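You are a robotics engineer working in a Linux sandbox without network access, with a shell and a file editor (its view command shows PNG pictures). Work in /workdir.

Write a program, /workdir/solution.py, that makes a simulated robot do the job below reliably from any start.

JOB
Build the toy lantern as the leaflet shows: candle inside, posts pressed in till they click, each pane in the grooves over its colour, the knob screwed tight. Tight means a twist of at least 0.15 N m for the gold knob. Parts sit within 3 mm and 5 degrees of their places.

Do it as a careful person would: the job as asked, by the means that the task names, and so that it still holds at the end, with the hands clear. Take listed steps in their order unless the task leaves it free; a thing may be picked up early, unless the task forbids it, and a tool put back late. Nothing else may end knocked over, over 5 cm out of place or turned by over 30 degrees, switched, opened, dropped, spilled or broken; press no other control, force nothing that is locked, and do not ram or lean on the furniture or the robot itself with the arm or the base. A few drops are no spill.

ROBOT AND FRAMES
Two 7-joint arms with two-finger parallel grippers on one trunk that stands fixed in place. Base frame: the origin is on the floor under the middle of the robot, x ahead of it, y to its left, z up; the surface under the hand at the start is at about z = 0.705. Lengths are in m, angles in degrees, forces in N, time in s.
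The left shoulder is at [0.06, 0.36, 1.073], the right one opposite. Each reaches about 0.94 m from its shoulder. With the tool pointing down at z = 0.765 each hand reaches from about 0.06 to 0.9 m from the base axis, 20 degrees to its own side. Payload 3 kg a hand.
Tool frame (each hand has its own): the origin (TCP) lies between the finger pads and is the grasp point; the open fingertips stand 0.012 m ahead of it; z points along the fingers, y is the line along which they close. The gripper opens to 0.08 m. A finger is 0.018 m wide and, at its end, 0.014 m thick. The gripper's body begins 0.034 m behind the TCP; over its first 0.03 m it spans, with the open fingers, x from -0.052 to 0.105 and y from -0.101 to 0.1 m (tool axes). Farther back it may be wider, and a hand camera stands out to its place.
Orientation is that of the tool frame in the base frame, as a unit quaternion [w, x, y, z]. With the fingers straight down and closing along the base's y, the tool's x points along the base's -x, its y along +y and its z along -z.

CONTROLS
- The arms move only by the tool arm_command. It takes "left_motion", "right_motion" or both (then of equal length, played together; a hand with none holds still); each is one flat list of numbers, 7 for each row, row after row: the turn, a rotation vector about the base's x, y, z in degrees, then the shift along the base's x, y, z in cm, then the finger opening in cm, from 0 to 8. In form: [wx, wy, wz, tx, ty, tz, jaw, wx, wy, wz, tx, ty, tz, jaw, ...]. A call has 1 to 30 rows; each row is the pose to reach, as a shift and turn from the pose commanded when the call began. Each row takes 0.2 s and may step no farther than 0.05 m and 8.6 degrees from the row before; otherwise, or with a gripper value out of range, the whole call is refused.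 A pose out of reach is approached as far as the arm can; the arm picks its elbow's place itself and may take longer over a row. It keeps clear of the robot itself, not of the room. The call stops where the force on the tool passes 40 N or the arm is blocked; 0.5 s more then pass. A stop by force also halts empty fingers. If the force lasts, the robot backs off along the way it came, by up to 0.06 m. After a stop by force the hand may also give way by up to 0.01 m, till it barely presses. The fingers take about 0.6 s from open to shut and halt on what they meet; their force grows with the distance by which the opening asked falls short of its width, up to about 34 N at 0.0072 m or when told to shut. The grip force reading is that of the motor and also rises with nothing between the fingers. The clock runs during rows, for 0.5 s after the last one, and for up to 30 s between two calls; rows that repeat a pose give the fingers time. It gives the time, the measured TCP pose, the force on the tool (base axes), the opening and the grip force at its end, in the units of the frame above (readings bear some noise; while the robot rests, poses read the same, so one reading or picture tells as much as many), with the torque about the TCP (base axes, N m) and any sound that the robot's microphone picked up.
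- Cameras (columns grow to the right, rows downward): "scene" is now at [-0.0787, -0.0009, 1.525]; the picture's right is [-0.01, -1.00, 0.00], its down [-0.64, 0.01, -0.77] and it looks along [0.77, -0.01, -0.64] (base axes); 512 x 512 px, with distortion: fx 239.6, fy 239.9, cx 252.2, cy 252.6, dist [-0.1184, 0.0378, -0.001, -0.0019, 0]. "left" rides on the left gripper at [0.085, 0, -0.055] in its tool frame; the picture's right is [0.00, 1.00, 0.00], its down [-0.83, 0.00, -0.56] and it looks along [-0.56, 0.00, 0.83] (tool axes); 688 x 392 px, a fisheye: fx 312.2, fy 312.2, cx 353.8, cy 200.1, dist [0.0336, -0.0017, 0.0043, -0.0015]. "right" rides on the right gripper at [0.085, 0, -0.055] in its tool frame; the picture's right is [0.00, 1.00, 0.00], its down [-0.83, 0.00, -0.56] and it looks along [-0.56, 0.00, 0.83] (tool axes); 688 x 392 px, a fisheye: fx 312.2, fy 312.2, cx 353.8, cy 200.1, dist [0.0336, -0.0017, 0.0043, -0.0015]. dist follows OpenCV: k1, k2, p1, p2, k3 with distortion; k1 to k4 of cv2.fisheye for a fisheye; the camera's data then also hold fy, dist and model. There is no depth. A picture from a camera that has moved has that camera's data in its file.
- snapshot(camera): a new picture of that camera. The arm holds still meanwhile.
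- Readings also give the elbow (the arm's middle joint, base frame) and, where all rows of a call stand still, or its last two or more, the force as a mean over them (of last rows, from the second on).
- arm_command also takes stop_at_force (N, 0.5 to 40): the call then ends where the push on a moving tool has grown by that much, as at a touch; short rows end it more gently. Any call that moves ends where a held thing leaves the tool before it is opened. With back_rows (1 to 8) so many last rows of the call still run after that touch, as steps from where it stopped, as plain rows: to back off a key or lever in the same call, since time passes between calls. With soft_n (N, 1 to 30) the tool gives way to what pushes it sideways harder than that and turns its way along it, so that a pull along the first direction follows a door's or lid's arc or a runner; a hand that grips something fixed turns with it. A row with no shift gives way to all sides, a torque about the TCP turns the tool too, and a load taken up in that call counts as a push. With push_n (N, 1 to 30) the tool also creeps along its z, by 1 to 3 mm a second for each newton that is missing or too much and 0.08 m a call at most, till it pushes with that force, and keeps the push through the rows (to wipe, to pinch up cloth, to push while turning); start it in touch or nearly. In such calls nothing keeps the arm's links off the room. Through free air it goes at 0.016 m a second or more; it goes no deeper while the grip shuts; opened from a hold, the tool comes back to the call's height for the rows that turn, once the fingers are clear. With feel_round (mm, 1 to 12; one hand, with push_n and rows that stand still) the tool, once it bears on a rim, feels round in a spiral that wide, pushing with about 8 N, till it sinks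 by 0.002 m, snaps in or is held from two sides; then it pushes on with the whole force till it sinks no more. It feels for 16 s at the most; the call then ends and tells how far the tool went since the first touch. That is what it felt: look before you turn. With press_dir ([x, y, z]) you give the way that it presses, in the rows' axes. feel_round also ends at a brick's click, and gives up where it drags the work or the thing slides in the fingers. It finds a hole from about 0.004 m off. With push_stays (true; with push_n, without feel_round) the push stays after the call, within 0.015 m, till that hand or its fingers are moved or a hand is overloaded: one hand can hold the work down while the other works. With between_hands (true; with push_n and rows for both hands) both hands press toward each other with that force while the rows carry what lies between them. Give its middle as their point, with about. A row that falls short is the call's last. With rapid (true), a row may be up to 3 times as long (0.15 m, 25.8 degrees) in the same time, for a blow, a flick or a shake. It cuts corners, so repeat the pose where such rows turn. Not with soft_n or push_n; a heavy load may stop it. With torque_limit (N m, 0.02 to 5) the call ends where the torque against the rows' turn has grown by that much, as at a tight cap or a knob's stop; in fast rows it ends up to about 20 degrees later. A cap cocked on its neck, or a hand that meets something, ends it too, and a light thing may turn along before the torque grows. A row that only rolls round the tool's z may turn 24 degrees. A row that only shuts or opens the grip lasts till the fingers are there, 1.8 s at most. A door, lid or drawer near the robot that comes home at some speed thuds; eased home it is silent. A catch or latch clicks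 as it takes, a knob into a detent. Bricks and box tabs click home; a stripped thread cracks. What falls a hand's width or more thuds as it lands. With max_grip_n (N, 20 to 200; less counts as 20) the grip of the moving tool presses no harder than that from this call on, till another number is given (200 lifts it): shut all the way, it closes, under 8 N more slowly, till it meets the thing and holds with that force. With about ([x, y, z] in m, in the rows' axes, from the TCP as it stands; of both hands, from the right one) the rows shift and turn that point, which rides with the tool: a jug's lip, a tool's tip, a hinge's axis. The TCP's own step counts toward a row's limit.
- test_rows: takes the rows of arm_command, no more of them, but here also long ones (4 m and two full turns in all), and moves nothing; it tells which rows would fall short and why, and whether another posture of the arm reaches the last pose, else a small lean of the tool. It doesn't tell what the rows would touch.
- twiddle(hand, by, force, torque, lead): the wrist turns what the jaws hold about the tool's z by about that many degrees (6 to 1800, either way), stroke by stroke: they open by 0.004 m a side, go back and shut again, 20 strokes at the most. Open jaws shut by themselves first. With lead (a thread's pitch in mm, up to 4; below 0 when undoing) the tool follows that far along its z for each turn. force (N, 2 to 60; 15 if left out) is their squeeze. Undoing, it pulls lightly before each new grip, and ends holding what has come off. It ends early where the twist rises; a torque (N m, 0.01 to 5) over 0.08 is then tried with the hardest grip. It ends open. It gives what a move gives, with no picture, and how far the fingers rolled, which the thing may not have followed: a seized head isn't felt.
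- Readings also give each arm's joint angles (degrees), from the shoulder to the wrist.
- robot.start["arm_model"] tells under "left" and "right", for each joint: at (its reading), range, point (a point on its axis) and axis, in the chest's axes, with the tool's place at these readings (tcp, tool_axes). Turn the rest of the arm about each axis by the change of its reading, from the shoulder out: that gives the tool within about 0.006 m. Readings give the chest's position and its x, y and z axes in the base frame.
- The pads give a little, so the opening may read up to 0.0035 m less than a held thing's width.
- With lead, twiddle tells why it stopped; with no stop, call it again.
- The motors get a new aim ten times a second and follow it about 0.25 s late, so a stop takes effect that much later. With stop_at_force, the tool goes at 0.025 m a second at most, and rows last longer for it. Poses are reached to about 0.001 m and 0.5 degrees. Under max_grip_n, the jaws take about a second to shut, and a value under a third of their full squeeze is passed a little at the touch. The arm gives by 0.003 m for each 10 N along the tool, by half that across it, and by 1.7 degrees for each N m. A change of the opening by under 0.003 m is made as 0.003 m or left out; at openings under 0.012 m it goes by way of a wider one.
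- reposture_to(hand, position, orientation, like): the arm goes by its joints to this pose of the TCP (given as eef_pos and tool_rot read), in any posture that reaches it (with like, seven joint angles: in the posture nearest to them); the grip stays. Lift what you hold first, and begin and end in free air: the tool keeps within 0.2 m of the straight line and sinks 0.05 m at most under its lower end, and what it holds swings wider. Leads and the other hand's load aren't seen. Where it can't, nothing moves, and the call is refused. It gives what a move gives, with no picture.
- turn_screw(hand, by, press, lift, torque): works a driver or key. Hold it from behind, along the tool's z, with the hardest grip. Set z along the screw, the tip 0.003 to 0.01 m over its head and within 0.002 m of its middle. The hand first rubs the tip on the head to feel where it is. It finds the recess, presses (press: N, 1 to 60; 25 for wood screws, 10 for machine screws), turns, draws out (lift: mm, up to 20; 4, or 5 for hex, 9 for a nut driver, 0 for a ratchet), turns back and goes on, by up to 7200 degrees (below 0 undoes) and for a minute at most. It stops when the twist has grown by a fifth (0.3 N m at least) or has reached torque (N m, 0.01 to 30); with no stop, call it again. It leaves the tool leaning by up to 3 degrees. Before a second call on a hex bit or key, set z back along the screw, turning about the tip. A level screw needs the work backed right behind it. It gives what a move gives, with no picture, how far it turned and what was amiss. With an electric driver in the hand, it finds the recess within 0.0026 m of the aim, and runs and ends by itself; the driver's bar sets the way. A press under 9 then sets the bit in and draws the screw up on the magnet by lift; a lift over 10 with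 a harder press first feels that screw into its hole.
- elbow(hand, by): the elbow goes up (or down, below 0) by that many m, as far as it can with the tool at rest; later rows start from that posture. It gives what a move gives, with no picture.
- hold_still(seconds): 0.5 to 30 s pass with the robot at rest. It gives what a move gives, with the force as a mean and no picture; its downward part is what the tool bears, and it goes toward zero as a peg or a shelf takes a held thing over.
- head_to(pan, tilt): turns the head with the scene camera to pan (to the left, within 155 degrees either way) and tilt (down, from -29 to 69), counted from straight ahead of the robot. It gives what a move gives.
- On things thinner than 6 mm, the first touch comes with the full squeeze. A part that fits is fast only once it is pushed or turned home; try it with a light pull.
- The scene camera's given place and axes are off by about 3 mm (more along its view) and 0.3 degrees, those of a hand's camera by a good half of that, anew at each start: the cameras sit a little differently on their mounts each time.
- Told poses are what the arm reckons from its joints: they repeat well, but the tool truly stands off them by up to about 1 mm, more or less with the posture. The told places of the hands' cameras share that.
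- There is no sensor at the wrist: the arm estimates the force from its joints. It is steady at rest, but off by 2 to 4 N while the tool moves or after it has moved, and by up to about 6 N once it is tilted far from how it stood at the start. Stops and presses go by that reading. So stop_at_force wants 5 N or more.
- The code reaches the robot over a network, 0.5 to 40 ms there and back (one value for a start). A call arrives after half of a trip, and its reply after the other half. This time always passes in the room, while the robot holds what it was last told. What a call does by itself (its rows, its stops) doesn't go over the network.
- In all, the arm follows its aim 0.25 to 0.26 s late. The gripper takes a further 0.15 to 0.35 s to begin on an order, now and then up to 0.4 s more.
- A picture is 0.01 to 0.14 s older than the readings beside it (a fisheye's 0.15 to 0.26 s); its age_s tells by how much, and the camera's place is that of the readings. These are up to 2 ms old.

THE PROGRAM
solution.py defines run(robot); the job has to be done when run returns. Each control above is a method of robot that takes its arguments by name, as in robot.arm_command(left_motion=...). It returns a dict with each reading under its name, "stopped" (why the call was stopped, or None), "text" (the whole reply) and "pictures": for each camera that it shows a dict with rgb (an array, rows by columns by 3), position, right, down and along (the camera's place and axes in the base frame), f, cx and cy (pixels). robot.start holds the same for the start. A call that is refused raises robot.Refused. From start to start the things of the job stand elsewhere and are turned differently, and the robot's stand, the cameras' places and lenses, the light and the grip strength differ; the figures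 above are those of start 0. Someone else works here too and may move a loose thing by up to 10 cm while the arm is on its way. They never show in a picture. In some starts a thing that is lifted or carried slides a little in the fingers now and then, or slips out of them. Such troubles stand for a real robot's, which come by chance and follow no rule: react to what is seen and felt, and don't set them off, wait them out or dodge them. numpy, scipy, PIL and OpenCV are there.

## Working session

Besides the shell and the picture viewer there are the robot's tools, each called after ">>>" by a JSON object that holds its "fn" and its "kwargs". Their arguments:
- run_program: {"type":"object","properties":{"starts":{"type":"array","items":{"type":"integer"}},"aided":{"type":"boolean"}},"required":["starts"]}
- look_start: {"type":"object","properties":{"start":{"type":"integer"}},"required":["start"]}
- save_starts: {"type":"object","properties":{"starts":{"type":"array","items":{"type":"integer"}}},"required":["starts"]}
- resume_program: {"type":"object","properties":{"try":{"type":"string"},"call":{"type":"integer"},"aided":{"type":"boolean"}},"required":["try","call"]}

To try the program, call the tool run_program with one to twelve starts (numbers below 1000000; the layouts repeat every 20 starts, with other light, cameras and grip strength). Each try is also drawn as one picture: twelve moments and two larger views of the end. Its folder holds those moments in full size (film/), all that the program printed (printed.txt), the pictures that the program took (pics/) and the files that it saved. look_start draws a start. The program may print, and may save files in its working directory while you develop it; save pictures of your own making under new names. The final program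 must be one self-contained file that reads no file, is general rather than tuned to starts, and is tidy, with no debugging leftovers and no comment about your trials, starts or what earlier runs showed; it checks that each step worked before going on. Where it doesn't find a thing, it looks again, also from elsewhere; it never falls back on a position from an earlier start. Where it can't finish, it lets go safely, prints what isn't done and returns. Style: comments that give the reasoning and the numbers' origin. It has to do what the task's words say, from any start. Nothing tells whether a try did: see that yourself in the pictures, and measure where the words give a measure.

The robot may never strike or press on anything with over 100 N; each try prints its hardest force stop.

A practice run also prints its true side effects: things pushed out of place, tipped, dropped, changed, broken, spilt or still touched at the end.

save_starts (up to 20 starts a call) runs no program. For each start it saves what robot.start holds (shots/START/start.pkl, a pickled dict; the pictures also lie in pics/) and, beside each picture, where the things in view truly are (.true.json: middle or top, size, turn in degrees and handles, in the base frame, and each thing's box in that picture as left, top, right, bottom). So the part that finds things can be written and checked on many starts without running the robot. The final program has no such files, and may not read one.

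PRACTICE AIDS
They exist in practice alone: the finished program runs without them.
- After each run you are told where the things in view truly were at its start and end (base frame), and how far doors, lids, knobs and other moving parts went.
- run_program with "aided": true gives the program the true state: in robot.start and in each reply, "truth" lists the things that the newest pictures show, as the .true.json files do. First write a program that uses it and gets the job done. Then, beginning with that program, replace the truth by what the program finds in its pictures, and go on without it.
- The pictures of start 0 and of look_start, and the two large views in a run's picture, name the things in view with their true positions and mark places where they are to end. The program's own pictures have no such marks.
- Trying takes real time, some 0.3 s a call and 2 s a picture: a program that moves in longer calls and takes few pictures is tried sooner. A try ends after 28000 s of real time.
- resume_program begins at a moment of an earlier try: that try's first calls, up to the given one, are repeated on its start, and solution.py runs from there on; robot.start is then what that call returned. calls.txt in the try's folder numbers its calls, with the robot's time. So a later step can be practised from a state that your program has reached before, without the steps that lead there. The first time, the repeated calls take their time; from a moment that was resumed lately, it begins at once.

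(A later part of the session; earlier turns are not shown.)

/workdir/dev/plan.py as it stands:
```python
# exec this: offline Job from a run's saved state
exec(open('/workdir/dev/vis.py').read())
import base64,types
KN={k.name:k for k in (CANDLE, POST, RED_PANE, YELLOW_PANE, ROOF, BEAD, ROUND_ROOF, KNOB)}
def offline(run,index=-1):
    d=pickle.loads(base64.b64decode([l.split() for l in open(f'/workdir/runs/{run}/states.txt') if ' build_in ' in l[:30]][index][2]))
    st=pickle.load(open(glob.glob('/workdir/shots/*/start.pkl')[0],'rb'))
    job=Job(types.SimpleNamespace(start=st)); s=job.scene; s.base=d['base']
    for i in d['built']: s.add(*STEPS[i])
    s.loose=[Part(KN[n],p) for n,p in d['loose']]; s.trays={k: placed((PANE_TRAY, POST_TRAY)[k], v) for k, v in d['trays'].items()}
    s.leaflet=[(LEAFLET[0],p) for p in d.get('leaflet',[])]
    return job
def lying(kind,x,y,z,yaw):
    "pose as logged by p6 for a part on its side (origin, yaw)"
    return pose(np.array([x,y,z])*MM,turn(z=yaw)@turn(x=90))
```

```bash
cd /workdir; cat src/d_scene.py
```

```text
# ---------------------------------------------------------------- what stands where

class Part:
    """A loose part, standing or as it has fallen."""

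    def __init__(self, kind, place):
        self.kind, self.place = kind, place

    def upright(self):
        return tilt_of(self.place) < 8  # a pane leans by up to 4 degrees in its rack

    def heights(self):
        return carry(self.place, self.kind.points)[:, 2]

    def cloud(self):
        """Points throughout its first piece."""
        return carry(self.place, self.kind.cloud)

    def overlaps(self, things):
        """Whether more of it lies within these pieces, given as (piece, pose), than a rough fit accounts for."""
        gaps = [piece.distance(carry(inverse(place), self.cloud())) for piece, place in things]
        return np.mean(np.min(gaps, axis=0) < 0) > 0.08

    def drawn_by(self, way, relief):
        """The part after it was drawn this way. A pane that lay aslant levels out where its middle is borne."""
        end = Part(self.kind, shifted(self.place, way))
        if self.kind in PANES and tilt_of(self.place) > 60 and (floor := relief.bearing(end.cloud())):
            end.place = laid_flat(self.kind, end.place, max(floor, self.heights().min()))
        return end

    def presses(self):
        """Every way of pressing on it. Beside the lantern the hand has to lean away, or to go toward one end."""
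        ends = (0, 25 * MM, -25 * MM) if self.kind in (POST, *PANES) else (0,)
        return [Press(self, *way) for way in itertools.product(range(0, 360, 30), (0, 20, -20, 35, -35, 50), ends)]

    def grasps(self):
        """Every way of taking it with the tool no more than 50 degrees off the vertical.

        A post or pane that has toppled is taken across its foot, the camera toward that end, and
        handed on to the other hand. A pane has the same print both ways up, so either end will do.
        A post that can only be taken otherwise is first moved to where there is room.
        So is a small round part, and stood up there, if it can only be taken across its middle."""
        kind = self.kind
        heights = (kind.grasp, 27 * MM) if kind is CANDLE else (kind.grasp,)  # the fingertips over a rim or its ring
        leans = range(-30, 31, 15) if self.upright() else range(-60, 61, 5)
        ways = [(yaw, lean, height) for height in heights for lean in leans if abs(lean) <= kind.lean
                for yaw in range(0, 360, kind.period or (15 if lean else 5))]  # finely, to fit along a rim
        if kind in (POST, *PANES):
            across = [(yaw, -lean, height * MM) for yaw in range(0, 360, 90) for lean in (90, 105, 75)
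                      for height in (36, 26, 44, 16) if lean > 80 or height < 30]  # out of the other hand's way
            if kind is POST:
                across += [(yaw, lean, height * MM) for yaw in range(0, 360, 90)
                           for lean, height in ((90, 20), (90, 50), (90, 80), (-90, 62), (-90, 82))]
            else:
                across += [(yaw, 180 + lean, kind.top - height) for yaw, lean, height in across]
            ways += across + [(*way, True) for way in across if abs(way[1]) == 90 and (kind is POST or way[0] % 180)]
        elif kind in (CANDLE, BEAD, KNOB):
            ways += [(yaw, lean, kind.middle[2, 3]) for yaw in range(0, 360, 15) for lean in (75, 90, 105, 120)]
        return [grasp for grasp in (Grasp(self, *way) for way in ways) if tilt_of(self.place @ grasp.on_part) > 130]


class Grasp:
    """A way of holding a part: the tool's turn about the part's axis, its lean against that axis
    (degrees), and the TCP's height on it. A shallow one has only the fingertips on a lying part."""

    def __init__(self, part, yaw, lean, height, shallow=False):
        self.part, self.kind, self.lean, self.height, self.shallow = part, part.kind, lean, height, shallow
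        self.handed_on = abs(lean) > 60
        self.only_moved = self.handed_on and part.kind not in PANES and (lean > 0 or height > 50 * MM)
        self.by_edges = part.kind in PANES and yaw % 180 == 90
        self.width = 73 * MM if self.by_edges else part.kind.width
        self.opening = min(self.width + (18 if part.upright() else 10) * MM, 0.08)
        short = 0  # of the part's axis
        if shallow:  # 4 mm down a post's side, which is 2 mm over a tray's rim; halfway down a pane's edge
            short = (17 if part.kind is POST else 12) * MM
        elif self.handed_on and part.kind in PANES and not self.by_edges:
            short = 19 * MM  # so that the pane's edge clears the gripper
        self.on_part = tool_at(height * UP + turn(z=yaw)[:, 0] * np.sign(lean) * short, yaw, lean)

    def tool(self):
        """The tool's pose, raised where a fingertip's corner would hang too low."""
        tool = self.part.place @ self.on_part
        if self.part.upright():
            floor, wide = tool[2, 3] - 12 * MM, 0
        else:
            floor, wide = max(self.part.heights().min(), TABLE_Z) + 2 * MM, self.opening / 2 + 14 * MM
        lowest = carry(tool, [(9 * MM * a, wide * b, 12 * MM) for a, b in CORNERS])[:, 2].min()
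        return drawn(tool, tool[2, 3] + max(floor - lowest, 0))


class Press:
    """The fingers at this yaw and lean, set down on a part so far along it from its middle."""

    width = opening = 3 * MM  # all but shut: the pads don't bear on each other, and no part fits between

    def __init__(self, part, yaw, lean, along):
        self.part, self.kind, self.yaw, self.lean, self.along = part, part.kind, yaw, lean, along

    def spot(self):
        return carry(self.part.place @ self.kind.middle, self.along * UP)

    def tool(self):
        points, spot = self.part.cloud(), self.spot()
        under = np.linalg.norm(points[:, :2] - spot[:2], axis=1) < 14 * MM  # the fingertips cover so much
        top = self.part.heights().max() if self.part.upright() else points[under, 2].max()
        lowest = np.array([-9 * np.sign(self.lean), 0, 12]) * MM  # the fingertips' end, or its lower edge
        return tool_at([*spot[:2], top], self.yaw, self.lean) @ pose(-lowest)


def upended(kind, place):
    """A post's or pane's pose with its ends changed over."""
    return place @ kind.middle @ pose(rotation=turn(y=180)) @ inverse(kind.middle)


def on_floor(kind, place):
    """Whether a part at this pose stands on the table, a tray or its rack."""
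    return Part(kind, place).upright() and min(abs(place[2, 3] - z) for z in kind.floors) < 5 * MM


def laid_flat(kind, place, floor):
    """The pose near this one at which the part lies flat on a floor of this height, its y axis up."""
    along = unit(place[:3, 2] * [1, 1, 0])
    middle = pose((place @ kind.middle)[:3, 3], np.column_stack([np.cross(UP, along), UP, along]))
    return at_height(middle, floor + kind.points[:, 1].max()) @ inverse(kind.middle)


def lying_flat(kind, place):
    """The same for every floor that it may lie on."""
    return [laid_flat(kind, place, floor) for floor in sorted({*FLOORS, *kind.floors, BASE_Z})]


def slack(kind, shift, degrees, standing):
    """A spread for fit. A standing part may be shifted and turned, and a pane leans in its rack;
    one that has dropped may lie anyhow."""
    if standing:
        return shift, shift, 0.5, 2 * (kind in PANES), 0, degrees * (kind.period > 0)
    return shift, shift, shift, degrees, degrees, degrees * (kind.period > 0)


def refine(kind, guess, views, others=()):
    """Fit a part on each floor that it may stand or lie on or, where that fails, free to lift and tilt.

    A post is so slim that its turn may be far off: where it fits badly, other turns are tried.
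    One that lies rests on a side."""
    lying = tilt_of(guess) > 60

    def best_of(guesses, spread, reaches):
        best = guess, 0
        for yaw in (0, -30, 30) if kind is POST and not lying else (0,):
            for each in guesses if best[1] < 0.8 else ():
                place, share = fit(kind.shape, each @ pose(rotation=turn(z=yaw)), views, spread, reaches, others)
                if share > best[1] and Part(kind, place).heights().min() > TABLE_Z - 6 * MM:
                    best = place, share
        return best

    if lying:
        place, share = best_of(lying_flat(kind, guess), (8, 0, 8, 0, 8, 0), (12, 6, 3, 2))
    else:
        place, share = best_of([at_height(guess, z) for z in kind.floors if on_floor(kind, guess)],
                               slack(kind, 8, 12, True), (12, 6, 3, 2))
    if share < (0.9 if lying else 0.8 if kind.period else 0.6):  # glossy round parts fit less well
        spread = (8, 8, 8, 8, 8, 1) if kind is POST and lying else slack(kind, 8, 8, False)
        starts = [guess, shifted(guess, 15 * MM * UP)]
        if lying and not kind.period:  # head down, a candle rests on its flame at 132 degrees, a knob on its shoulder at 121
            starts += [laid_flat(kind, guess, TABLE_Z) @ kind.middle @ pose(rotation=turn(y=yaw) @ turn(x=37))
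                       @ inverse(kind.middle) for yaw in (0, -30, 30)]
        free = best_of(starts, spread, (16, 12, 6, 3, 2))
        place, share = free if free[1] > share + 0.1 else (place, share)
    if kind is POST and lying:
        place = max(place, upended(kind, place), key=lambda each: stubs_fit(each, views, others))
    return place, share


def stubs_fit(place, views, others):
    """How strong the edges are where a post at this pose has its bare wooden pin and tenon."""
    total = 0
    for view, piece in itertools.product(views, POST.shape[1:]):
        points, pixels, normal = outline(view, piece, place, 1.0)
        keep = view.within(pixels) & ~view.hidden(carry(place, points), [(POST.shape[0], place), *others], "black")
        colours = sample(view.rgb, pixels[:, None] + np.array([-1.2, 1.2])[:, None] * normal[:, None])
        total += np.linalg.norm(colours[:, 0] - colours[:, 1], axis=1)[keep].sum()
    return total


def showing(views, shape, place):
    """The views that have most of the shape in sight."""
    corners = carry(place, np.concatenate([piece.points for piece in shape if piece.colour]))
    return [view for view in views
            if np.mean(view.within(view.project(corners)) & ~view.hidden(corners, ())) > 0.7]


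def agreement(kind, place, views, others):
    """How well a part fits in the two views that suit it best.

    A true part fits in every view; the toys and the leaflet's drawings fit in one at most."""
    spread = slack(kind, 4, 6, True) if on_floor(kind, place) else slack(kind, 2, 2, False)
    shares = sorted(fit(kind.shape, place, [view], spread, (6, 3, 2), others)[1]
                    for view in showing(views, kind.shape, place))
    return np.mean([0.4, *shares][-2:])


def confirm(kind, guesses, views, others):
    """The poses that these rough ones lead to, each with how well the part fits there."""
    results = []
    for guess in guesses:
        seen = showing(views, kind.shape, guess)
        if seen:
            place, _ = refine(kind, guess, seen, others)
            # The freer a fit was to turn and lift the shape, the better it has to be.
            flat = any(alike(place, each, MM, 1) for each in lying_flat(kind, place))
            doubt = 0 if on_floor(kind, place) else 0.04 if flat else 0.1
            results.append((place, agreement(kind, place, seen, others) - doubt))
    return results


def among(kind, place, places):
    return any(alike(place @ kind.middle, other @ kind.middle, 25 * MM) for other in places)


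def best_places(kind, results, least):
    """The places that fit better than this, best first, each thing once."""
    places = []
    for place, share in sorted(results, key=lambda each: -each[1]):
        if share > least and not among(kind, place, places):
            places.append(place)
    return places


def pane_kind(place, views):
    """A pane's colour is the one that covers most of it; the other is its print."""
    points = carry(place, MM * np.array([(x, 0, z) for x in range(-33, 34, 6) for z in range(30, 97, 6)]))
    red = sum((sample(view.mask("red"), view.project(points)[None])
               - sample(view.mask("yellow"), view.project(points)[None])).sum()
              for view in showing(views, RED_PANE.shape, place) or views)
    return RED_PANE if red > 0 else YELLOW_PANE


def row_pose(places, along):
    """The pose on the table of a full row of four parts (60 mm apart) along the x or y axis, or None."""
    if len(places) == 4:
        points = np.array(sorted((place[:2, 3] for place in places), key=lambda point: point[along]))
        if np.allclose(np.linalg.norm(np.diff(points, axis=0), axis=1), 0.06, atol=0.008):
            x, y = points[-1] - points[0]
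            return pose([*points.mean(axis=0), TABLE_Z], turn(z=np.degrees(np.arctan2(y, x)) - 90 * along))
    return None


def square_up(posts, earlier):
    """Posts stand square in their rack, 60 mm apart: the row tells their turn better than each alone."""
    for part, old in itertools.product(posts, earlier):
        if apart(part.place, old.place) < 8 * MM:
            part.place = pose(part.place[:3, 3], old.place[:3, :3])
    for one, other in sorted(itertools.combinations(posts, 2), key=lambda two: apart(two[0].place, two[1].place)):
        if abs(wrap(apart(one.place, other.place), 0.06)) < 5 * MM:
            x, y = (one.place - other.place)[:2, 3]
            for part in (one, other):
                part.place = pose(part.place[:3, 3], turn(z=np.degrees(np.arctan2(y, x))))


class Scene:
    """The lantern as far as it is built, the loose parts and the trays."""

    def __init__(self):
        self.base = None
        self.todo, self.built = list(STEPS), []
        self.lantern = list(BASE.shape)  # in the base's own frame
        self.loose = []
        self.disproved = []  # what seemed to be a part from afar, but not from nearby
        self.trays, self.leaflet = {}, []
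        self.first_views, self.first_parts = [], []  # the table before anything was touched

    def next_step(self):
        """The leaflet's next step. The panes' order is free, so a fallen one waits till the rack is empty."""
        standing = [part.kind for part in self.loose if part.upright()]
        if self.todo[0][0] in PANES:
            return next((step for step in self.todo if step[0] in PANES and step[0] in standing), self.todo[0])
        return self.todo[0]

    def add(self, kind, place):
        self.todo = [step for step in self.todo if step[1] is not place]
        self.built.append((kind, place))
        self.lantern += moved(kind.shape, place)

    def needs(self, kind):
        return sum(each is kind for each, _ in self.todo)

    def lacks(self, kind):
        """Whether fewer loose parts of this kind are known than are still needed."""
        return sum(part.kind is kind for part in self.loose) < self.needs(kind)

    def things(self, but=None):
        """Every piece that stands on the table, as (piece, pose)."""
        return [*placed(self.lantern, self.base), *sum(self.trays.values(), []),
                *[each for part in self.loose if part is not but for each in placed(part.kind.shape, part.place)]]

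    def relief(self, part=None, more=()):
        """The heights of everything but this loose part, and of more pieces."""
        return Relief([*self.things(but=part), *self.leaflet, *more])

    def on_table(self, point, known):
        """Between the trays' corners and a point known to be on it, there is surely table; beyond may be its edge."""
        corners = np.vstack([known, *(carry(place, piece.points) for piece, place in sum(self.trays.values(), []))])
        return np.all(((corners.min(axis=0) - MM < point) & (point < corners.max(axis=0) + MM))[:2])

    def top(self):
        if self.base is None:
            return RACK_Z + POST.top
        return max(carry(place, piece.points)[:, 2].max() for piece, place in self.things())

    def near(self, place, but=None):
        """The pieces close enough to hide a part at this place or to blend with it."""
        return [(piece, at) for piece, at in self.things(but)
                if np.linalg.norm(carry(at, piece.points.mean(axis=0))[:2] - place[:2, 3]) < 0.17]

    def find_lantern(self, views):
        """Look for the lantern all over the table: by its fields, or by its roof once that hides them."""
        roofed = ROOF in [kind for kind, _ in self.built]
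        kind = Kind("lantern", moved(ROOF.shape, seat(0, 0, 100)), 90, BASE.floors) if roofed else BASE
        rotations = [turn(z=yaw) for yaw in range(0, kind.period, 10)]
        best, last = 0.5, [] if self.base is None else [self.base]
        for guess in last + candidates(kind.shape, views, BASE_Z, rotations, 5):
            seen = showing(views, kind.shape, guess)
            if roofed:  # red panes and the round roof blur its outline
                turned = [guess @ pose(rotation=turn(z=yaw)) for yaw in (0, -30, 30)]
                guess, _ = max((fit(kind.shape, each, seen, (20, 20, 0.5, 0, 0, 15), (30, 20, 12, 6)) for each in turned),
                               key=lambda each: each[1])
            # Of the turns that look alike, the one nearest to the last keeps the seats' order.
            yaws = yaw_of(guess) + np.arange(0, 360, kind.period)
            for yaw in sorted(yaws, key=lambda each: abs(wrap(each - sum(map(yaw_of, last))))):
                place, share = fit(self.lantern, pose(guess[:3, 3], turn(z=yaw)), seen, (8, 8, 0.5, 0, 0, 8))
                if share > best + 0.02:
                    best, found = share, place
        if best > 0.5:
            self.base = found
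        return best > 0.5

    def backdrop(self, kind, roofs=(ROOF, ROUND_ROOF)):
        """The roofs' pieces: a fallen pane may lie against them, with no edge to be seen between."""
        return [(piece, part.place) for part in self.loose if part.kind in roofs and kind in PANES
                for piece in part.kind.shape]

    def fallen_guesses(self, kind, views, standing):
        """Rough poses at which a part of this shape may have come to rest after a fall."""
        if kind in (ROOF, ROUND_ROOF):  # too broad to topple
            return []
        rotations = [turn(z=yaw) @ turn(x=90) for yaw in range(0, 180 if kind.period else 360, 10)]
        height = TRAY_Z + max(kind.points[:, 1].max(), 10 * MM)  # a pane may as well lie on its rack
        known = placed(self.lantern, self.base) + self.backdrop(kind) + [(kind.shape[0], place) for place in standing]
        # A red pane stands out with the red things left out of the pictures, a yellow one by its yellow.
        shape = moved(kind.shape, inverse(kind.middle))
        ways = [(shape, known), ([Piece("yellow", shape[0].points / MM)], ())] if kind in PANES else [(shape, ())]
        found = [candidates(each, views, height, rotations, 20 // len(ways), but) for each, but in ways]
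        flat = [place @ inverse(kind.middle) for place in sum(found, [])]
        if not kind.period:
            return flat
        stood = [(kind.shape[0], part.place) for part in self.first_parts if part.kind in kind.twins]
        places = tumbled(kind.shape[0], (views, known), (self.first_views, stood), 25)
        places = [min(place, upended(kind, place), key=tilt_of) for place in places]
        if kind is POST:  # most likely it rests on one of its sides
            return flat + [place @ pose(rotation=turn(z=-np.degrees(np.arctan2(*place[2, :2])))) for place in places]
        propped = [shifted(place, 5 * MM * UP) @ pose(rotation=turn(x=20 * a, z=20 * b)) @ inverse(kind.middle)
                   for each in found for place in each[:3] for a, b in ((1, 0), (-1, 0), (0, 1), (0, -1))]  # on a rack or roof
        # A pane on its long edge in the rack differs too little from the one that stood there.
        return flat + propped + places + [place @ pose([-49 * MM, 0, 36.5 * MM], turn(y=90)) for place in standing]

    def sift(self, kind, guesses, views):
        """The places, with their fit, where these guesses lead to what can be a part.

        A thing that fitted as well before anything was touched, where no part stood, is a toy, a shadow
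        or a drawing."""
        first = [part.place for part in self.first_parts if part.kind in kind.twins]
        ruled_out = [self.base @ place for each, place in self.built if each in kind.twins] + \
                    [part.place for part in self.disproved if part.kind in kind.twins]
        solid = placed(self.lantern, self.base) + self.backdrop(kind, [ROOF])  # the round one is easily pushed aside
        others = sum(self.trays.values(), self.backdrop(kind))
        return [(place, share) for place, share in confirm(kind, guesses, views, others)
                if share > 0.5 and not among(kind, place, ruled_out) and not Part(kind, place).overlaps(solid)
                and (among(kind, place, first) or agreement(kind, place, self.first_views, others) < share - 0.1)]

    def find_kind(self, kind, views):
        """As many parts of this shape as are still needed. Fallen ones are sought where too few are seen to stand."""
        count = sum(map(self.needs, kind.twins))
        rotations = [turn(z=yaw) for yaw in range(0, max(kind.period, 1), 10)]
        results = self.sift(kind, candidates(kind.shape, views, np.mean(kind.floors), rotations, 20), views)
        standing = best_places(kind, results, 0)
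        if self.first_views and len(best_places(kind, results, 0.85)) < count:
            results += self.sift(kind, self.fallen_guesses(kind, views, standing), views)
        places = best_places(kind, results, 0.62 if kind.period else 0.72)  # a circle is easily matched
        if count == 4 and not self.first_views:  # four in a row are in their rack, even if one is hard to see
            along, tray_shape = (1, POST_TRAY) if kind is POST else (0, PANE_TRAY)
            rows = [four for four in itertools.combinations(standing, 4) if row_pose(four, along) is not None]
            if rows:
                places, self.trays[along] = rows[0], placed(tray_shape, row_pose(rows[0], along))
        parts = [Part(pane_kind(place, views) if kind in PANES else kind, place) for place in places]
        return [part for twin in kind.twins for part in [each for each in parts if each.kind is twin][:self.needs(twin)]]

    def racked_posts(self):
        return [part for part in self.loose if part.kind is POST and on_floor(POST, part.place)]

    def find_parts(self, views):
        """Look for all parts that are not built in yet. Tells whether they and both trays are found."""
        earlier = self.racked_posts()
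        kinds = dict.fromkeys(kind.twins[0] for kind, _ in self.todo)
        self.loose = [part for kind in kinds for part in self.find_kind(kind, views)]
        square_up(self.racked_posts(), earlier)
        return len(self.trays) == 2 and not any(self.lacks(kind) for kind, _ in self.todo)

    def find_leaflet(self, views):
        """Look for the leaflet behind the posts, so that the hands can keep clear of it."""
        guesses = [pose([part.place[0, 3] + 0.14, part.place[1, 3], TABLE_Z], turn(z=yaw))
                   for part in self.racked_posts() for yaw in (-10, 0, 10)]
        place, share = max((fit(LEAFLET, guess, views, (40, 40, 0, 0, 0, 10), (30, 20, 12, 6, 3)) for guess in guesses),
                           key=lambda each: each[1], default=(None, 0))
        self.leaflet = placed(LEAFLET, place) if share > 0.25 else []

    def remember(self, views):
        """Keep how the untouched table looks, to tell later what has changed."""
        self.first_views, self.first_parts = views, [Part(part.kind, part.place) for part in self.loose]
```

```bash
cd /workdir; cat dev/build.sh; echo ----; cat dev/hooks.py; echo ----; cat dev/e15.py; echo ----; cat dev/e14.py; echo ----; cat dev/resume.py | head -80; echo; ls runs/069_start609; tail -5 runs/069_start609/calls.txt
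```

```text
#!/bin/bash
cd /workdir
if [ "$1" = final ]; then cat src/*.py > solution.py; else cat src/*.py dev/hooks.py $1 > solution.py; fi
python3 -m py_compile solution.py
----


# ======== dev hooks
import time as _time, json as _json, sys as _sys
_log = open('log.txt', 'w')
_state = {'pic': 0, 'calls': -2, 'quiet': 0}
def LOG(*a):
    _log.write(' '.join(str(x) for x in a) + '\n'); _log.flush()
np.set_printoptions(suppress=True, linewidth=200)
def p6(T):
    R = T[:3, :3] if T[2, 2] > -0.5 else T[:3, :3] @ DOWN
    if abs(T[2, 1]) > .8: R = T[:3, :3] @ turn(x=-90)
    return '[' + ' '.join(f'{x:.1f}' for x in np.r_[T[:3, 3]*1000, turn_of(R @ turn(z=-yaw_of(R)))[:2], yaw_of(R)]) + ']'
_take_in = Hand.take_in
_known = ('t:', 'left_', 'right_', 'left joints', 'right joints', 'chest', 'head pan', 'stop')
_last = {}
_TN = {'candle': 'toy candle', 'post': 'lantern post', 'red pane': 'red picture pane', 'yellow pane': 'yellow picture pane', 'square roof': 'square lantern roof', 'bead': 'green lantern bead', 'round roof': 'round lantern roof', 'knob': 'gold knob'}
def _take(self, reply):
    try:
        return _take_in(self, reply)
    finally:
        if reply is not _last.get(self.name):
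            _last[self.name] = reply
            _state['calls'] += 1
            extra = [l for l in reply['text'].split('\n') if l and not l.startswith(_known)]
            tr = ''
            if self.holds and 'truth' in reply:
                c = [o for o in reply['truth'] if o['name'] == _TN[self.holds.kind.name]]
                if c:
                    o = min(c, key=lambda o: np.linalg.norm(np.array(o['centre']) - self.now[:3, 3]))
                    tr = f"T{np.round(carry(inverse(self.now), o['centre'])*1000).astype(int).tolist()} tilt {o['tilt']}"
            LOG(f"    c{_state['calls']} t{reply['t']:.0f}", self.name[0], p6(self.now), 'F', *reply[self.name+'_ft_force'], 'Tz', reply[self.name+'_torque'][2], 'w', round(self.width*1000, 1), (reply['stopped'] or '').split('; the comm')[0].replace('the force on the tool changed by as much as was asked','TOUCH').replace('stopped in ',''), extra or '', tr, 'G', reply[self.name+'_grip_force'], 'E', round(reply[self.name+'_elbow'][2]*100), 'J', *[round(x) for x in reply[self.name+'_joint angles']])
            if 'truth' in reply:
                with open('truth.txt', 'a') as f: f.write(_json.dumps([_state['calls'], [(o['name'], o.get('centre'), o.get('yaw'), o.get('tilt')) for o in reply['truth']]]) + '\n')
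Hand.take_in = _take
_reaches = Hand.reaches
def _rc(self, *t):
    test = self.robot.test_rows; box_ = []
    class R:
        Refused = self.robot.Refused
        def test_rows(_, **k): box_.append(test(**k)); return box_[0]
    robot, self.robot = self.robot, R()
    try: r = _reaches(self, *t)
    finally: self.robot = robot
    _state['calls'] += TESTS_COUNT
    if not r: LOG('   NOREACH', self.name, p6(t[-1]), box_[0]['text'][:420])
    return r
TESTS_COUNT = 1
Hand.reaches = _rc
_rp = Hand.reposture
def _rp2(self, t): LOG('   REPOSTURE', self.name); return _rp(self, t)
Hand.reposture = _rp2
_look = Hand.look
def _lk(self):
    v = _look(self); _state['pic'] += 1; _state['calls'] += 1; v.number = _state['pic']
    with open('views.txt', 'a') as f: f.write(_json.dumps([v.number, self.name, self.width, list(self.mount), _state['calls']]) + '\n')
    return v
Hand.look = _lk
_fit = fit
def fit(shape, guess, views, spread, *a, **k):
    r = _fit(shape, guess, views, spread, *a, **k)
    who = _sys._getframe(1).f_code.co_name
    if not _state['quiet'] and who not in ('calibrate', '<listcomp>', 'refine', 'best_of'):
        LOG('   fit', who, [getattr(v, 'number', 0) for v in views], p6(r[0]), 'd', p6(inverse(guess) @ r[0]), f'{r[1]:.2f}')
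        with open('fits.txt', 'a') as f: f.write(_json.dumps([who, [getattr(v, 'number', 0) for v in views], guess.tolist(), r[0].tolist(), r[1]]) + '\n')
    return r
_refine = refine
def refine(kind, guess, views, *a, **k):
    r = _refine(kind, guess, views, *a, **k)
    if not _state['quiet']: LOG('   refine', kind.name, [v.number for v in views], p6(r[0]), 'd', p6(inverse(guess) @ r[0]), f'{r[1]:.2f}')
    return r
import pickle as _pickle, base64 as _b64
_KINDS = {k.name: k for k in (CANDLE, POST, RED_PANE, YELLOW_PANE, ROOF, BEAD, ROUND_ROOF, KNOB)}
def _dump(job, name):
    s = job.scene
    d = dict(base=s.base, built=[i for i, st in enumerate(STEPS) if not any(st[1] is t[1] for t in s.todo)], loose=[(p.kind.name, p.place) for p in s.loose], trays={k: v[0][1] for k, v in s.trays.items()}, leaflet=[p for _, p in s.leaflet],
             hands=[dict(mount=h.mount, jaw=h.jaw, holds=h.holds and (h.holds.kind.name, h.holds.part.place), grip=h.grip) for h in job.hands])
    with open('states.txt', 'a') as f: f.write(f"{_state['calls']} {name} {_b64.b64encode(_pickle.dumps(d)).decode()}\n")
def _restore(job, text):
    d = _pickle.loads(_b64.b64decode(text)); s = job.scene
    job.hands[0].look()
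    s.first_views = [View(dict(p, rgb=cv2.imdecode(np.frombuffer(b, np.uint8), 1)[..., ::-1]), w, np.array(m)) for p, b, w, m in _pickle.loads(_b64.b64decode(_FIRST))]
    s.base = d['base']
    for i in (range(d['built']) if isinstance(d['built'], int) else d['built']): s.add(*STEPS[i])
    s.loose = [Part(_KINDS[n], p) for n, p in d['loose']]
    s.first_parts = [Part(_KINDS[n], p) for n, p in _pickle.loads(_b64.b64decode(_FIRST_STATE))['loose']]
    s.trays = {k: placed((PANE_TRAY, POST_TRAY)[k], v) for k, v in d['trays'].items()}
    s.leaflet = [(LEAFLET[0], p) for p in d.get('leaflet', [])]
    for h, e in zip(job.hands, d['hands']):
        h.mount, h.jaw, h.holds, h.grip = e['mount'], e['jaw'], e['holds'] and Grasp(Part(_KINDS[e['holds'][0]], e['holds'][1]), 0, 0, _KINDS[e['holds'][0]].grasp), e['grip']
def _wrap(cls, name, quiet=False, after=None):
    f = getattr(cls, name)
    def g(self, *a, **k):
        LOG('>', name, *[getattr(x, 'name', None) or getattr(getattr(x, 'kind', None), 'name', '') for x in (self.scene.next_step() if name == 'build_in' else a)])
        _state['quiet'] += quiet
        if name in ('build_in', 'aim', 'enter', 'screw'): _dump(self, name)
        try: r = f(self, *a, **k)
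        finally: _state['quiet'] -= quiet
        if isinstance(r, (bool, np.bool_, float, str)) or after or name == 'inspect': LOG('<', name, round(r*1000, 1) if isinstance(r, float) else r if isinstance(r, (bool, np.bool_, str)) else '', after(self) if after else '')
        return r
    setattr(cls, name, g)
_wrap(Scene, 'find_lantern', True, lambda s: p6(s.base) if s.base is not None else '')
_wrap(Scene, 'find_leaflet', True, lambda s: p6(s.leaflet[0][1]) if s.leaflet else 'NONE')
_wrap(Scene, 'find_parts', True, lambda s: ' '.join(p.kind.name + p6(p.place) + ('' if p.upright() else 'FALLEN') for p in s.loose) + f' trays {len(s.trays)}')
for _n in [n for n, v in vars(Job).items() if callable(v) and not n.startswith('_') and not isinstance(v, staticmethod) and n not in ('other', 'cruise', 'travel', 'fly', 'park', 'see_lantern', 'see_grip', 'tighten', 'pictures', 'choose_grasp', 'choose_seat', 'put_in', 'look_again', 'start_thread', 'hover', 'spare_place')]:
    _wrap(Job, _n)
_calibrate = calibrate
def calibrate(hand, *a):
    r = _calibrate(hand, *a); LOG('   calibrated', hand.name, p6(r[0]), round(r[1], 2), np.round(hand.mount * [1e3, 1e3, 1e3, 1, 1, 1], 2)); return r
----

# whole job; candle, bead and knob are each tipped out on their side once, near where they stood
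import random
_aim2, _done = Job.aim, []
def _aim_drop(job, hand, place):
    kind = hand.holds.kind
    if kind in (CANDLE, BEAD, KNOB) and kind not in _done:
        _done.append(kind)
        rng = random.Random(int(abs(job.scene.base[0, 3]) * 1e7))
        relief, start = job.scene.relief(), hand.now
        for n in range(3000):
            r = .05 + n * 1e-4
            spot = start[:3, 3] + [rng.uniform(-r, r), rng.uniform(-r, r), 0]
            tool = tool_at([*spot[:2], 0.75 if kind is CANDLE else 0.737], rng.uniform(-180, 180), 58 if kind is not BEAD else 66)
            tray = job.scene.trays[1]; inside = np.abs(carry(inverse(tray[0][1]), spot)[:2] - np.concatenate([p.points for p, _ in tray]).mean(axis=0)[:2]).max() < .11
            if trouble(hand, tool, hand.holds, relief) < 1200 and inside and relief.room(carry(tool @ hand.grip, kind.points)) == 16 \
                    and hand.reaches(at_height(hand.now, 1.0), at_height(tool, 1.0), tool):
                job.travel(hand, tool)
                LOG('DROP', kind.name, p6(tool))
                hand.holds = None; hand.set_jaw(0.06); hand.rise(0.06)
                raise Slipped(hand)
    return _aim2(job, hand, place)
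Job.aim = _aim_drop
_cg = Job.choose_grasp
def _cg2(job, *a):
    h, g = _cg(job, *a)
    if g: LOG('   grasp', h.name, 'lean', g.lean, 'h', g.height, 'tool', p6(g.tool()), 'tilt', round(180 - tilt_of(g.tool())))
    return h, g
Job.choose_grasp = _cg2
----

# candle step only; the candle is tipped out on its side once, near where it stood
import random
def _b1(job):
    job.begin(); job.build_in()
Job.build = _b1
_aim2, _done = Job.aim, []
def _aim_drop(job, hand, place):
    if not _done:
        _done.append(1)
        rng = random.Random(int(abs(job.scene.base[0, 3]) * 1e7))
        relief, start = job.scene.relief(), hand.now
        for n in range(3000):
            r = .05 + n * 1e-4
            spot = start[:3, 3] + [rng.uniform(-r, r), rng.uniform(-r, r), 0]
            tool = tool_at([*spot[:2], 0.75], rng.uniform(-180, 180), 58)
            if trouble(hand, tool, hand.holds, relief) < 1100 and job.scene.on_table(spot, start[:3, 3]) and relief.room(carry(tool @ hand.grip, CANDLE.points)) == 16 \
                    and spot[0] > job.scene.base[0, 3] - 0.17 and hand.reaches(at_height(hand.now, .93), at_height(tool, .93), tool):
                break
        else:
            raise GiveUp('dev: no place to tip it')
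        job.travel(hand, tool)
        LOG('DROP candle', p6(tool))
        hand.holds = None; hand.set_jaw(0.06); hand.rise(0.06)
        raise Slipped(hand)
    return _aim2(job, hand, place)
Job.aim = _aim_drop
_cg = Job.choose_grasp
def _cg2(job, *a):
    h, g = _cg(job, *a)
    if g: LOG('   grasp', h.name, 'lean', g.lean, 'h', g.height, 'tool', p6(g.tool()), 'tilt', round(180 - tilt_of(g.tool())))
    return h, g
Job.choose_grasp = _cg2
----
# usage: resume.py run call  -> builds solution.py that goes on from the state saved at that call (build_in states)
import sys,subprocess
run,call=sys.argv[1:3]
L=[l.split() for l in open(f'/workdir/runs/{run}/states.txt')]
print([(l[0],l[1]) for l in L if l[1]=='build_in'])
l=[l for l in L if l[0]==call][0]
extra=open(sys.argv[3]).read() if len(sys.argv)>3 else ''
import glob,json,pickle,base64,io,os,numpy as np
from PIL import Image
d=f'/workdir/runs/{run}'; views=[json.loads(x) for x in open(d+'/views.txt')]; M={v[1]:v[3] for v in views}
fs=[f for f in sorted(glob.glob(d+'/pics/*.png'),key=lambda f:int(os.path.basename(f).split('_')[0])) if not os.path.basename(f).startswith('000')]
P=[]
for v,f in list(zip(views,fs))[:8]:
    b=io.BytesIO(); Image.open(f).convert('RGB').save(b,'JPEG',quality=95,subsampling=0); P.append((json.load(open(f[:-4]+'.json')),b.getvalue(),v[2],M[v[1]]))
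first=[x for x in L if x[1]=='build_in'][0][2]
extra=f"_FIRST = {base64.b64encode(pickle.dumps(P)).decode()!r}\n_FIRST_STATE = {first!r}\n"+extra
open('/workdir/dev/r.py','w').write(f"\nJob.begin = lambda self: _restore(self, {l[2]!r})\n_STATE = {l[2]!r}\n"+extra)
subprocess.run(['/workdir/dev/build.sh','dev/r.py'])

calls.txt
film
film.png
fits.txt
log.txt
pics
printed.txt
solution.py
states.txt
truth.txt
views.txt
505 742.0 s arm_command
506 742.0 s test_rows
507 745.5 s arm_command
508 745.5 s test_rows
509 746.2 s arm_command
```

```bash
cd /workdir; cat dev/t65.py; echo ----; cat dev/short.py; echo ---; tail -30 runs/069_start609/log.txt | cut -c1-260
```

```text
exec(open('/workdir/dev/plan.py').read())
import time,sys
rng=np.random.default_rng(1)
for run,kind in (('067_start619',CANDLE),('067_start624',CANDLE),('067_start616',CANDLE),('057_start560',KNOB),('057_start567',KNOB)):
    for tilt in (90,90,132 if kind is CANDLE else 121):
        job=offline(run); s=job.scene
        old=[p for p in s.loose if p.kind is kind][0]; s.loose.remove(old); rel=s.relief()
        for _ in range(100):
            p=pose([*(old.place[:2,3]+rng.uniform(-.05,.05,2)),0],turn(z=rng.uniform(0,360))@turn(x=tilt))
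            part=Part(kind,p); part.place=shifted(p,(old.place[2,3]-part.heights().min())*UP)
            if s.relief(part).room(part.cloud()+7*MM*UP) is not None: break
        s.loose.append(part); place=s.next_step()[1]; t0=time.time()
        h,g=job.choose_grasp([part],place)
        if not g: print(run,kind.name,tilt,'no grasp'); continue
        msg=f'{run} {kind.name} {tilt} {h.name} lean {g.lean} pick tilt {180-tilt_of(g.tool()):.0f} trouble {trouble(h,g.tool(),g,s.relief(part)):.0f} {time.time()-t0:.1f}s'
        if g.only_moved:
            s.loose.remove(part); h.holds,h.grip=g,inverse(g.tool())@part.place; t0=time.time()
            sp=job.spare_place(h); tool=sp@inverse(h.grip)
            msg+=f' -> spare {np.round(sp[:3,3]*1e3)} tilt {tilt_of(sp):.0f} tool z {tool[2,3]*1e3:.0f} yaw {h.yaw(tool):.0f} trouble {trouble(h,tool,g,s.relief()):.0f} {time.time()-t0:.1f}s'
        print(msg,flush=True)
----
# short.py PREFIX: recovery story of each forced tip
import sys,glob,re
for d in sorted(glob.glob(f'/workdir/runs/{sys.argv[1]}*')):
  for s in open(d+'/log.txt').read().split('DROP')[1:]:
    s=s.split('> build_in')[0]; out=[s.split()[0]]
    for l in s.split('\n'):
        if m:=re.match(r'   refine (\w+) \[\d+, \d+, \d+\] \[(\S+) (\S+) \S+ (\S+) (\S+)',l): out.append(f'study({float(m[2]):.0f},{float(m[3]):.0f},{"head" if abs(float(m[4]))+abs(float(m[5]))>20 else "flat"})')
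        elif m:=re.match(r'   grasp (\w)\w+ lean (\S+) .* tilt (\d+)',l): out.append(f'{m[1]}L{m[2]}/{m[3]}')
        elif l.startswith(('> drag_clear','> put_back','> survey')): out.append(l.split()[1][:6])
        elif l.startswith(('< grip','< enter','< inspect','< screw')): out.append(l[2:].strip().replace(' ','='))
        elif 'NOREACH' in l: out.append('NOREACH')
        elif 'passed its limit' in l: out.append('40N')
    print(d[-3:],' '.join(out)[:600])
---
    c481 t708 l [402.4 260.5 755.1 -0.0 -0.1 -9.8] F 0.2 2.2 0.2 Tz 0.01 w 45.2    G 0.0 E 113 J -69 -74 111 152 101 66 -50
   refine knob [96, 97] [401.0 261.4 710.2 0.0 0.0 0.0] d [-1.5 1.5 5.2 0.0 0.0 0.0] 0.88
   fit sight [97] [400.8 261.4 710.4 0.0 0.0 0.0] d [-0.2 0.0 0.2 0.0 0.0 0.0] 0.87
    c484 t709 l [400.7 260.9 760.4 -0.0 -0.2 -9.8] F -0.6 2.5 -0.5 Tz -0.11 w 45.2    G 0.0 E 114 J -68 -74 110 153 100 66 -50
    c485 t710 l [400.8 260.9 760.3 -0.1 0.5 -10.3] F -1.6 2.9 -1.3 Tz -0.09 w 45.2    G 0.1 E 114 J -69 -74 110 152 100 66 -51
   refine knob [97, 98] [401.0 261.2 710.2 0.0 0.0 0.0] d [-0.0 -0.2 -0.0 0.0 0.0 0.0] 0.82
   fit sight [98] [400.9 261.0 710.2 0.0 0.0 0.0] d [-0.1 -0.2 0.0 0.0 0.0 0.0] 0.80
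< sight True 
> grip left knob
    c487 t711 l [400.8 260.6 754.8 -0.0 -0.1 -9.8] F -0.9 2.0 0.3 Tz -0.07 w 45.2    G 0.0 E 113 J -69 -74 111 152 101 66 -50
    c488 t713 l [401.1 261.3 724.4 -0.0 -0.1 -9.8] F 0.9 1.1 1.7 Tz 0.0 w 45.2    G 0.0 E 112 J -72 -75 116 150 106 64 -52
    c489 t715 l [401.1 261.3 724.4 -0.0 -0.2 -10.2] F 0.6 1.5 2.0 Tz 0.0 w 27.3    G 20.9 E 112 J -72 -75 116 150 106 64 -52
< grip True 
> lift left 
    c490 t716 l [400.8 261.6 748.8 -0.0 -0.2 -10.3] F 0.2 1.8 -0.7 Tz -0.01 w 27.3   T[1, 0, 3] tilt 0 G 20.9 E 113 J -69 -74 112 152 102 66 -51
    c493 t720 l [436.9 264.3 980.2 19.8 37.3 -28.3] F -3.1 1.6 -2.0 Tz -0.03 w 27.3   T[0, 1, 3] tilt 42 G 21.3 E 122 J -84 -62 88 122 32 104 -52
    c494 t722 l [452.2 265.5 832.7 33.4 47.0 -34.9] F -3.3 0.3 -0.3 Tz -0.29 w 27.3 row 9 (left hand): the arm was blocked (forearm on something outside) ['the left forearm leant on something, up to 39 N'] T[0, 0, 3] tilt 58 G 21.5 E 114 J -97 -73 111 112 33 1
    c496 t725 l [459.6 419.3 1019.8 0.0 14.7 -0.4] F -0.1 2.1 0.6 Tz 0.12 w 27.3  ['the left forearm leant on something, up to 9 N'] T[1, 1, 3] tilt 15 G 20.7 E 125 J -93 -60 72 134 46 90 -49
    c498 t729 l [451.1 265.6 838.7 33.6 47.4 -35.2] F -3.7 -0.8 -0.9 Tz -0.37 w 27.3 row 16 (left hand): the arm was blocked (forearm on something outside) ['the left forearm leant on something, up to 18 N'] T[0, 1, 4] tilt 58 G 21.2 E 114 J -97 -72 110 112 32
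> clear_away
> put_back left
    c500 t732 l [414.8 262.4 979.5 4.7 15.1 -16.8] F 1.2 1.5 -0.1 Tz -0.01 w 27.3  ['the left forearm leant on something, up to 7 N'] T[0, 0, 4] tilt 16 G 20.4 E 123 J -67 -65 74 142 51 90 -46
    c501 t735 l [400.2 261.2 775.4 0.1 -0.1 -10.1] F 0.4 4.3 0.1 Tz 0.04 w 27.3   T[1, 1, 3] tilt 0 G 20.8 E 116 J -68 -70 108 154 97 64 -50
    c502 t738 l [401.5 261.0 724.3 -0.3 0.0 -10.1] F 0.6 1.9 -0.8 Tz -0.05 w 27.3 row 11 (left hand): TOUCH  T[1, 1, 2] tilt 0 G 21.2 E 113 J -73 -74 116 150 105 63 -53
> let_go left
    c503 t739 l [401.5 261.0 724.3 -0.3 0.0 -10.1] F 0.8 1.9 -1.4 Tz -0.05 w 32.2    G 0.1 E 113 J -73 -74 116 150 105 63 -53
    c504 t740 l [401.5 261.0 724.3 -0.3 0.0 -10.1] F 0.8 2.0 -1.4 Tz -0.06 w 45.2    G 0.1 E 113 J -73 -74 116 150 105 63 -53
    c505 t742 l [401.6 260.7 755.0 -0.3 0.0 -10.1] F -0.6 2.0 -0.5 Tz -0.05 w 45.2    G 0.0 E 115 J -70 -71 111 152 100 64 -51
    c507 t746 l [459.5 419.0 1020.0 -0.0 15.1 0.1] F 0.1 2.6 0.3 Tz 0.0 w 45.2    G 0.1 E 127 J -92 -57 72 134 44 88 -47
    c509 t746 r [460.3 -419.3 1020.0 -0.2 15.1 -0.1] F -0.6 0.3 -1.0 Tz 0.02 w 40.9    G 0.0 E 140 J -34 -14 25 138 3 69 -11
```

```bash
cd /workdir; cat > solution.py <<'EOF'
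def run(robot):
    def show(tag, r):
        print(tag, round(r['t'],1), r['left_elbow'], r['left_joint angles'], r['left_eef_pos'], r['right_elbow'], r['right_joint angles'], r.get('stopped'))
        print('   ', [l for l in r['text'].split('\n') if l and not l.startswith(('t:', 'left_', 'right_', 'chest', 'head pan'))])
    show('start', robot.start)
    for hand, by in (('left', 0.12), ('left', 0.3), ('right', 0.3), ('right', 0.01)):
        try:
            show(f'elbow {hand} {by}', robot.elbow(hand=hand, by=by))
        except robot.Refused as e:
            print('refused', hand, by, e)
EOF
```

```text
(no output)
```

>>> {"fn": "resume_program", "kwargs": {"try": "069_start609", "call": 509, "aided": true}}

```text
start 609: the program ran to its end; ended at 751 s after 4 calls; force stops 0; side effects: none; picture: runs/070_start609/film.png
truly, at the start (base frame, m): lantern base middle [0.49, 0.024, 0.72], turned 158.0 degrees; toy candle middle [0.366, 0.077, 0.729], turned -43.0 degrees; red picture pane middle [0.581, -0.201, 0.759], turned -91.0 degrees; yellow picture pane middle [0.521, -0.2, 0.759], turned -91.0 degrees; yellow picture pane middle [0.401, -0.198, 0.759], turned -91.0 degrees; red picture pane middle [0.461, -0.199, 0.759], turned -91.0 degrees; square lantern roof middle [0.432, -0.341, 0.758], turned -91.0 degrees; green lantern bead middle [0.344, 0.188, 0.713], turned -86.0 degrees; round lantern roof middle [0.552, -0.388, 0.724], turned 0.0 degrees; lantern post middle [0.555, 0.38, 0.774], turned -90.0 degrees; lantern post middle [0.555, 0.32, 0.774], turned -90.0 degrees; lantern post middle [0.555, 0.26, 0.774], turned -90.0 degrees; lantern post middle [0.555, 0.2, 0.774], turned -90.0 degrees; gold knob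 middle [0.4, 0.261, 0.721], turned 132.0 degrees; lantern leaflet middle [0.762, 0.169, 0.838], turned -85.0 degrees; tray of lantern posts middle [0.495, 0.29, 0.715], turned -90.0 degrees
truly, at the end (base frame, m): lantern base middle [0.49, 0.025, 0.72], turned 158.0 degrees; toy candle middle [0.49, 0.025, 0.753], turned 13.0 degrees; red picture pane middle [0.505, 0.064, 0.778], turned 158.0 degrees; yellow picture pane middle [0.451, 0.041, 0.778], turned -112.0 degrees; yellow picture pane middle [0.529, 0.01, 0.778], turned -112.0 degrees; red picture pane middle [0.475, -0.013, 0.778], turned 158.0 degrees; square lantern roof middle [0.489, 0.025, 0.878], turned -112.0 degrees; green lantern bead middle [0.489, 0.025, 0.879], turned -109.0 degrees; round lantern roof middle [0.489, 0.025, 0.901], turned -6.0 degrees; lantern post middle [0.436, 0.002, 0.777], turned -22.0 degrees; lantern post middle [0.514, -0.029, 0.777], turned -22.0 degrees; lantern post middle [0.545, 0.049, 0.777], turned -22.0 degrees; lantern post middle [0.467, 0.08, 0.777], turned -111.0 degrees; gold knob middle [0.401, 0.262, 0.721], turned 133.0 degrees; tray of lantern posts middle [0.495, 0.29, 0.715], turned -90.0 degrees; tray of lantern panes middle [0.489, -0.28, 0.716], turned -91.0 degrees
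truly, parts that move: left birch drawer slides from 0 (shut) to 304 (open) mm: 0 at the start, 0 to 0 on the way, 0 at the end; top grey drawer slides from 0 (shut) to 296 (open) mm: 0 at the start, 0 to 0 on the way, 0 at the end; middle birch drawer slides from 0 (shut) to 304 (open) mm: 0 at the start, 0 to 0 on the way, 0 at the end
start 746.2 [0.1479, 0.1119, 1.266] [-92.2, -56.9, 72.4, 134.5, 43.5, 88.5, -46.9] [0.4597, 0.419, 1.0201] [0.0769, -0.329, 1.3981] [-33.5, -13.8, 25.2, 138.1, 3.3, 69.3, -11.2] None
    ["right joints allow a turn about the tool's z of: [180.0, -200.0]", 'stops so far: 2']
elbow left 0.12 747.7 [0.092, 0.2539, 1.3801] [-67.9, -23.7, 57.3, 137.6, 16.6, 71.7, -22.9] [0.46, 0.4189, 1.0201] [0.0769, -0.329, 1.3981] [-33.6, -13.8, 25.2, 138.1, 3.3, 69.3, -11.3] None
    ['stops so far: 2']
elbow left 0.3 749.1 [0.0779, 0.3169, 1.3961] [-41.2, -15.0, 32.5, 138.1, 5.6, 69.5, -13.2] [0.4598, 0.4192, 1.0206] [0.0769, -0.329, 1.3981] [-33.6, -13.8, 25.2, 138.1, 3.3, 69.3, -11.3] None
    ['left hand out of reach, approached as far as the arm can: row 1', 'stops so far: 2']
elbow right 0.3 749.9 [0.0779, 0.3169, 1.3961] [-41.3, -15.0, 32.6, 138.1, 5.7, 69.5, -13.2] [0.4598, 0.419, 1.0206] [0.0769, -0.329, 1.3981] [-33.6, -13.8, 25.2, 138.1, 3.3, 69.3, -11.3] None
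    ['right hand out of reach, approached as far as the arm can: row 1', 'stops so far: 2']
elbow right 0.01 750.7 [0.0779, 0.3169, 1.3961] [-41.3, -15.0, 32.6, 138.1, 5.7, 69.5, -13.2] [0.4598, 0.419, 1.0206] [0.0769, -0.329, 1.3981] [-33.6, -13.8, 25.2, 138.1, 3.3, 69.3, -11.3] None
    ['stops so far: 2']
```

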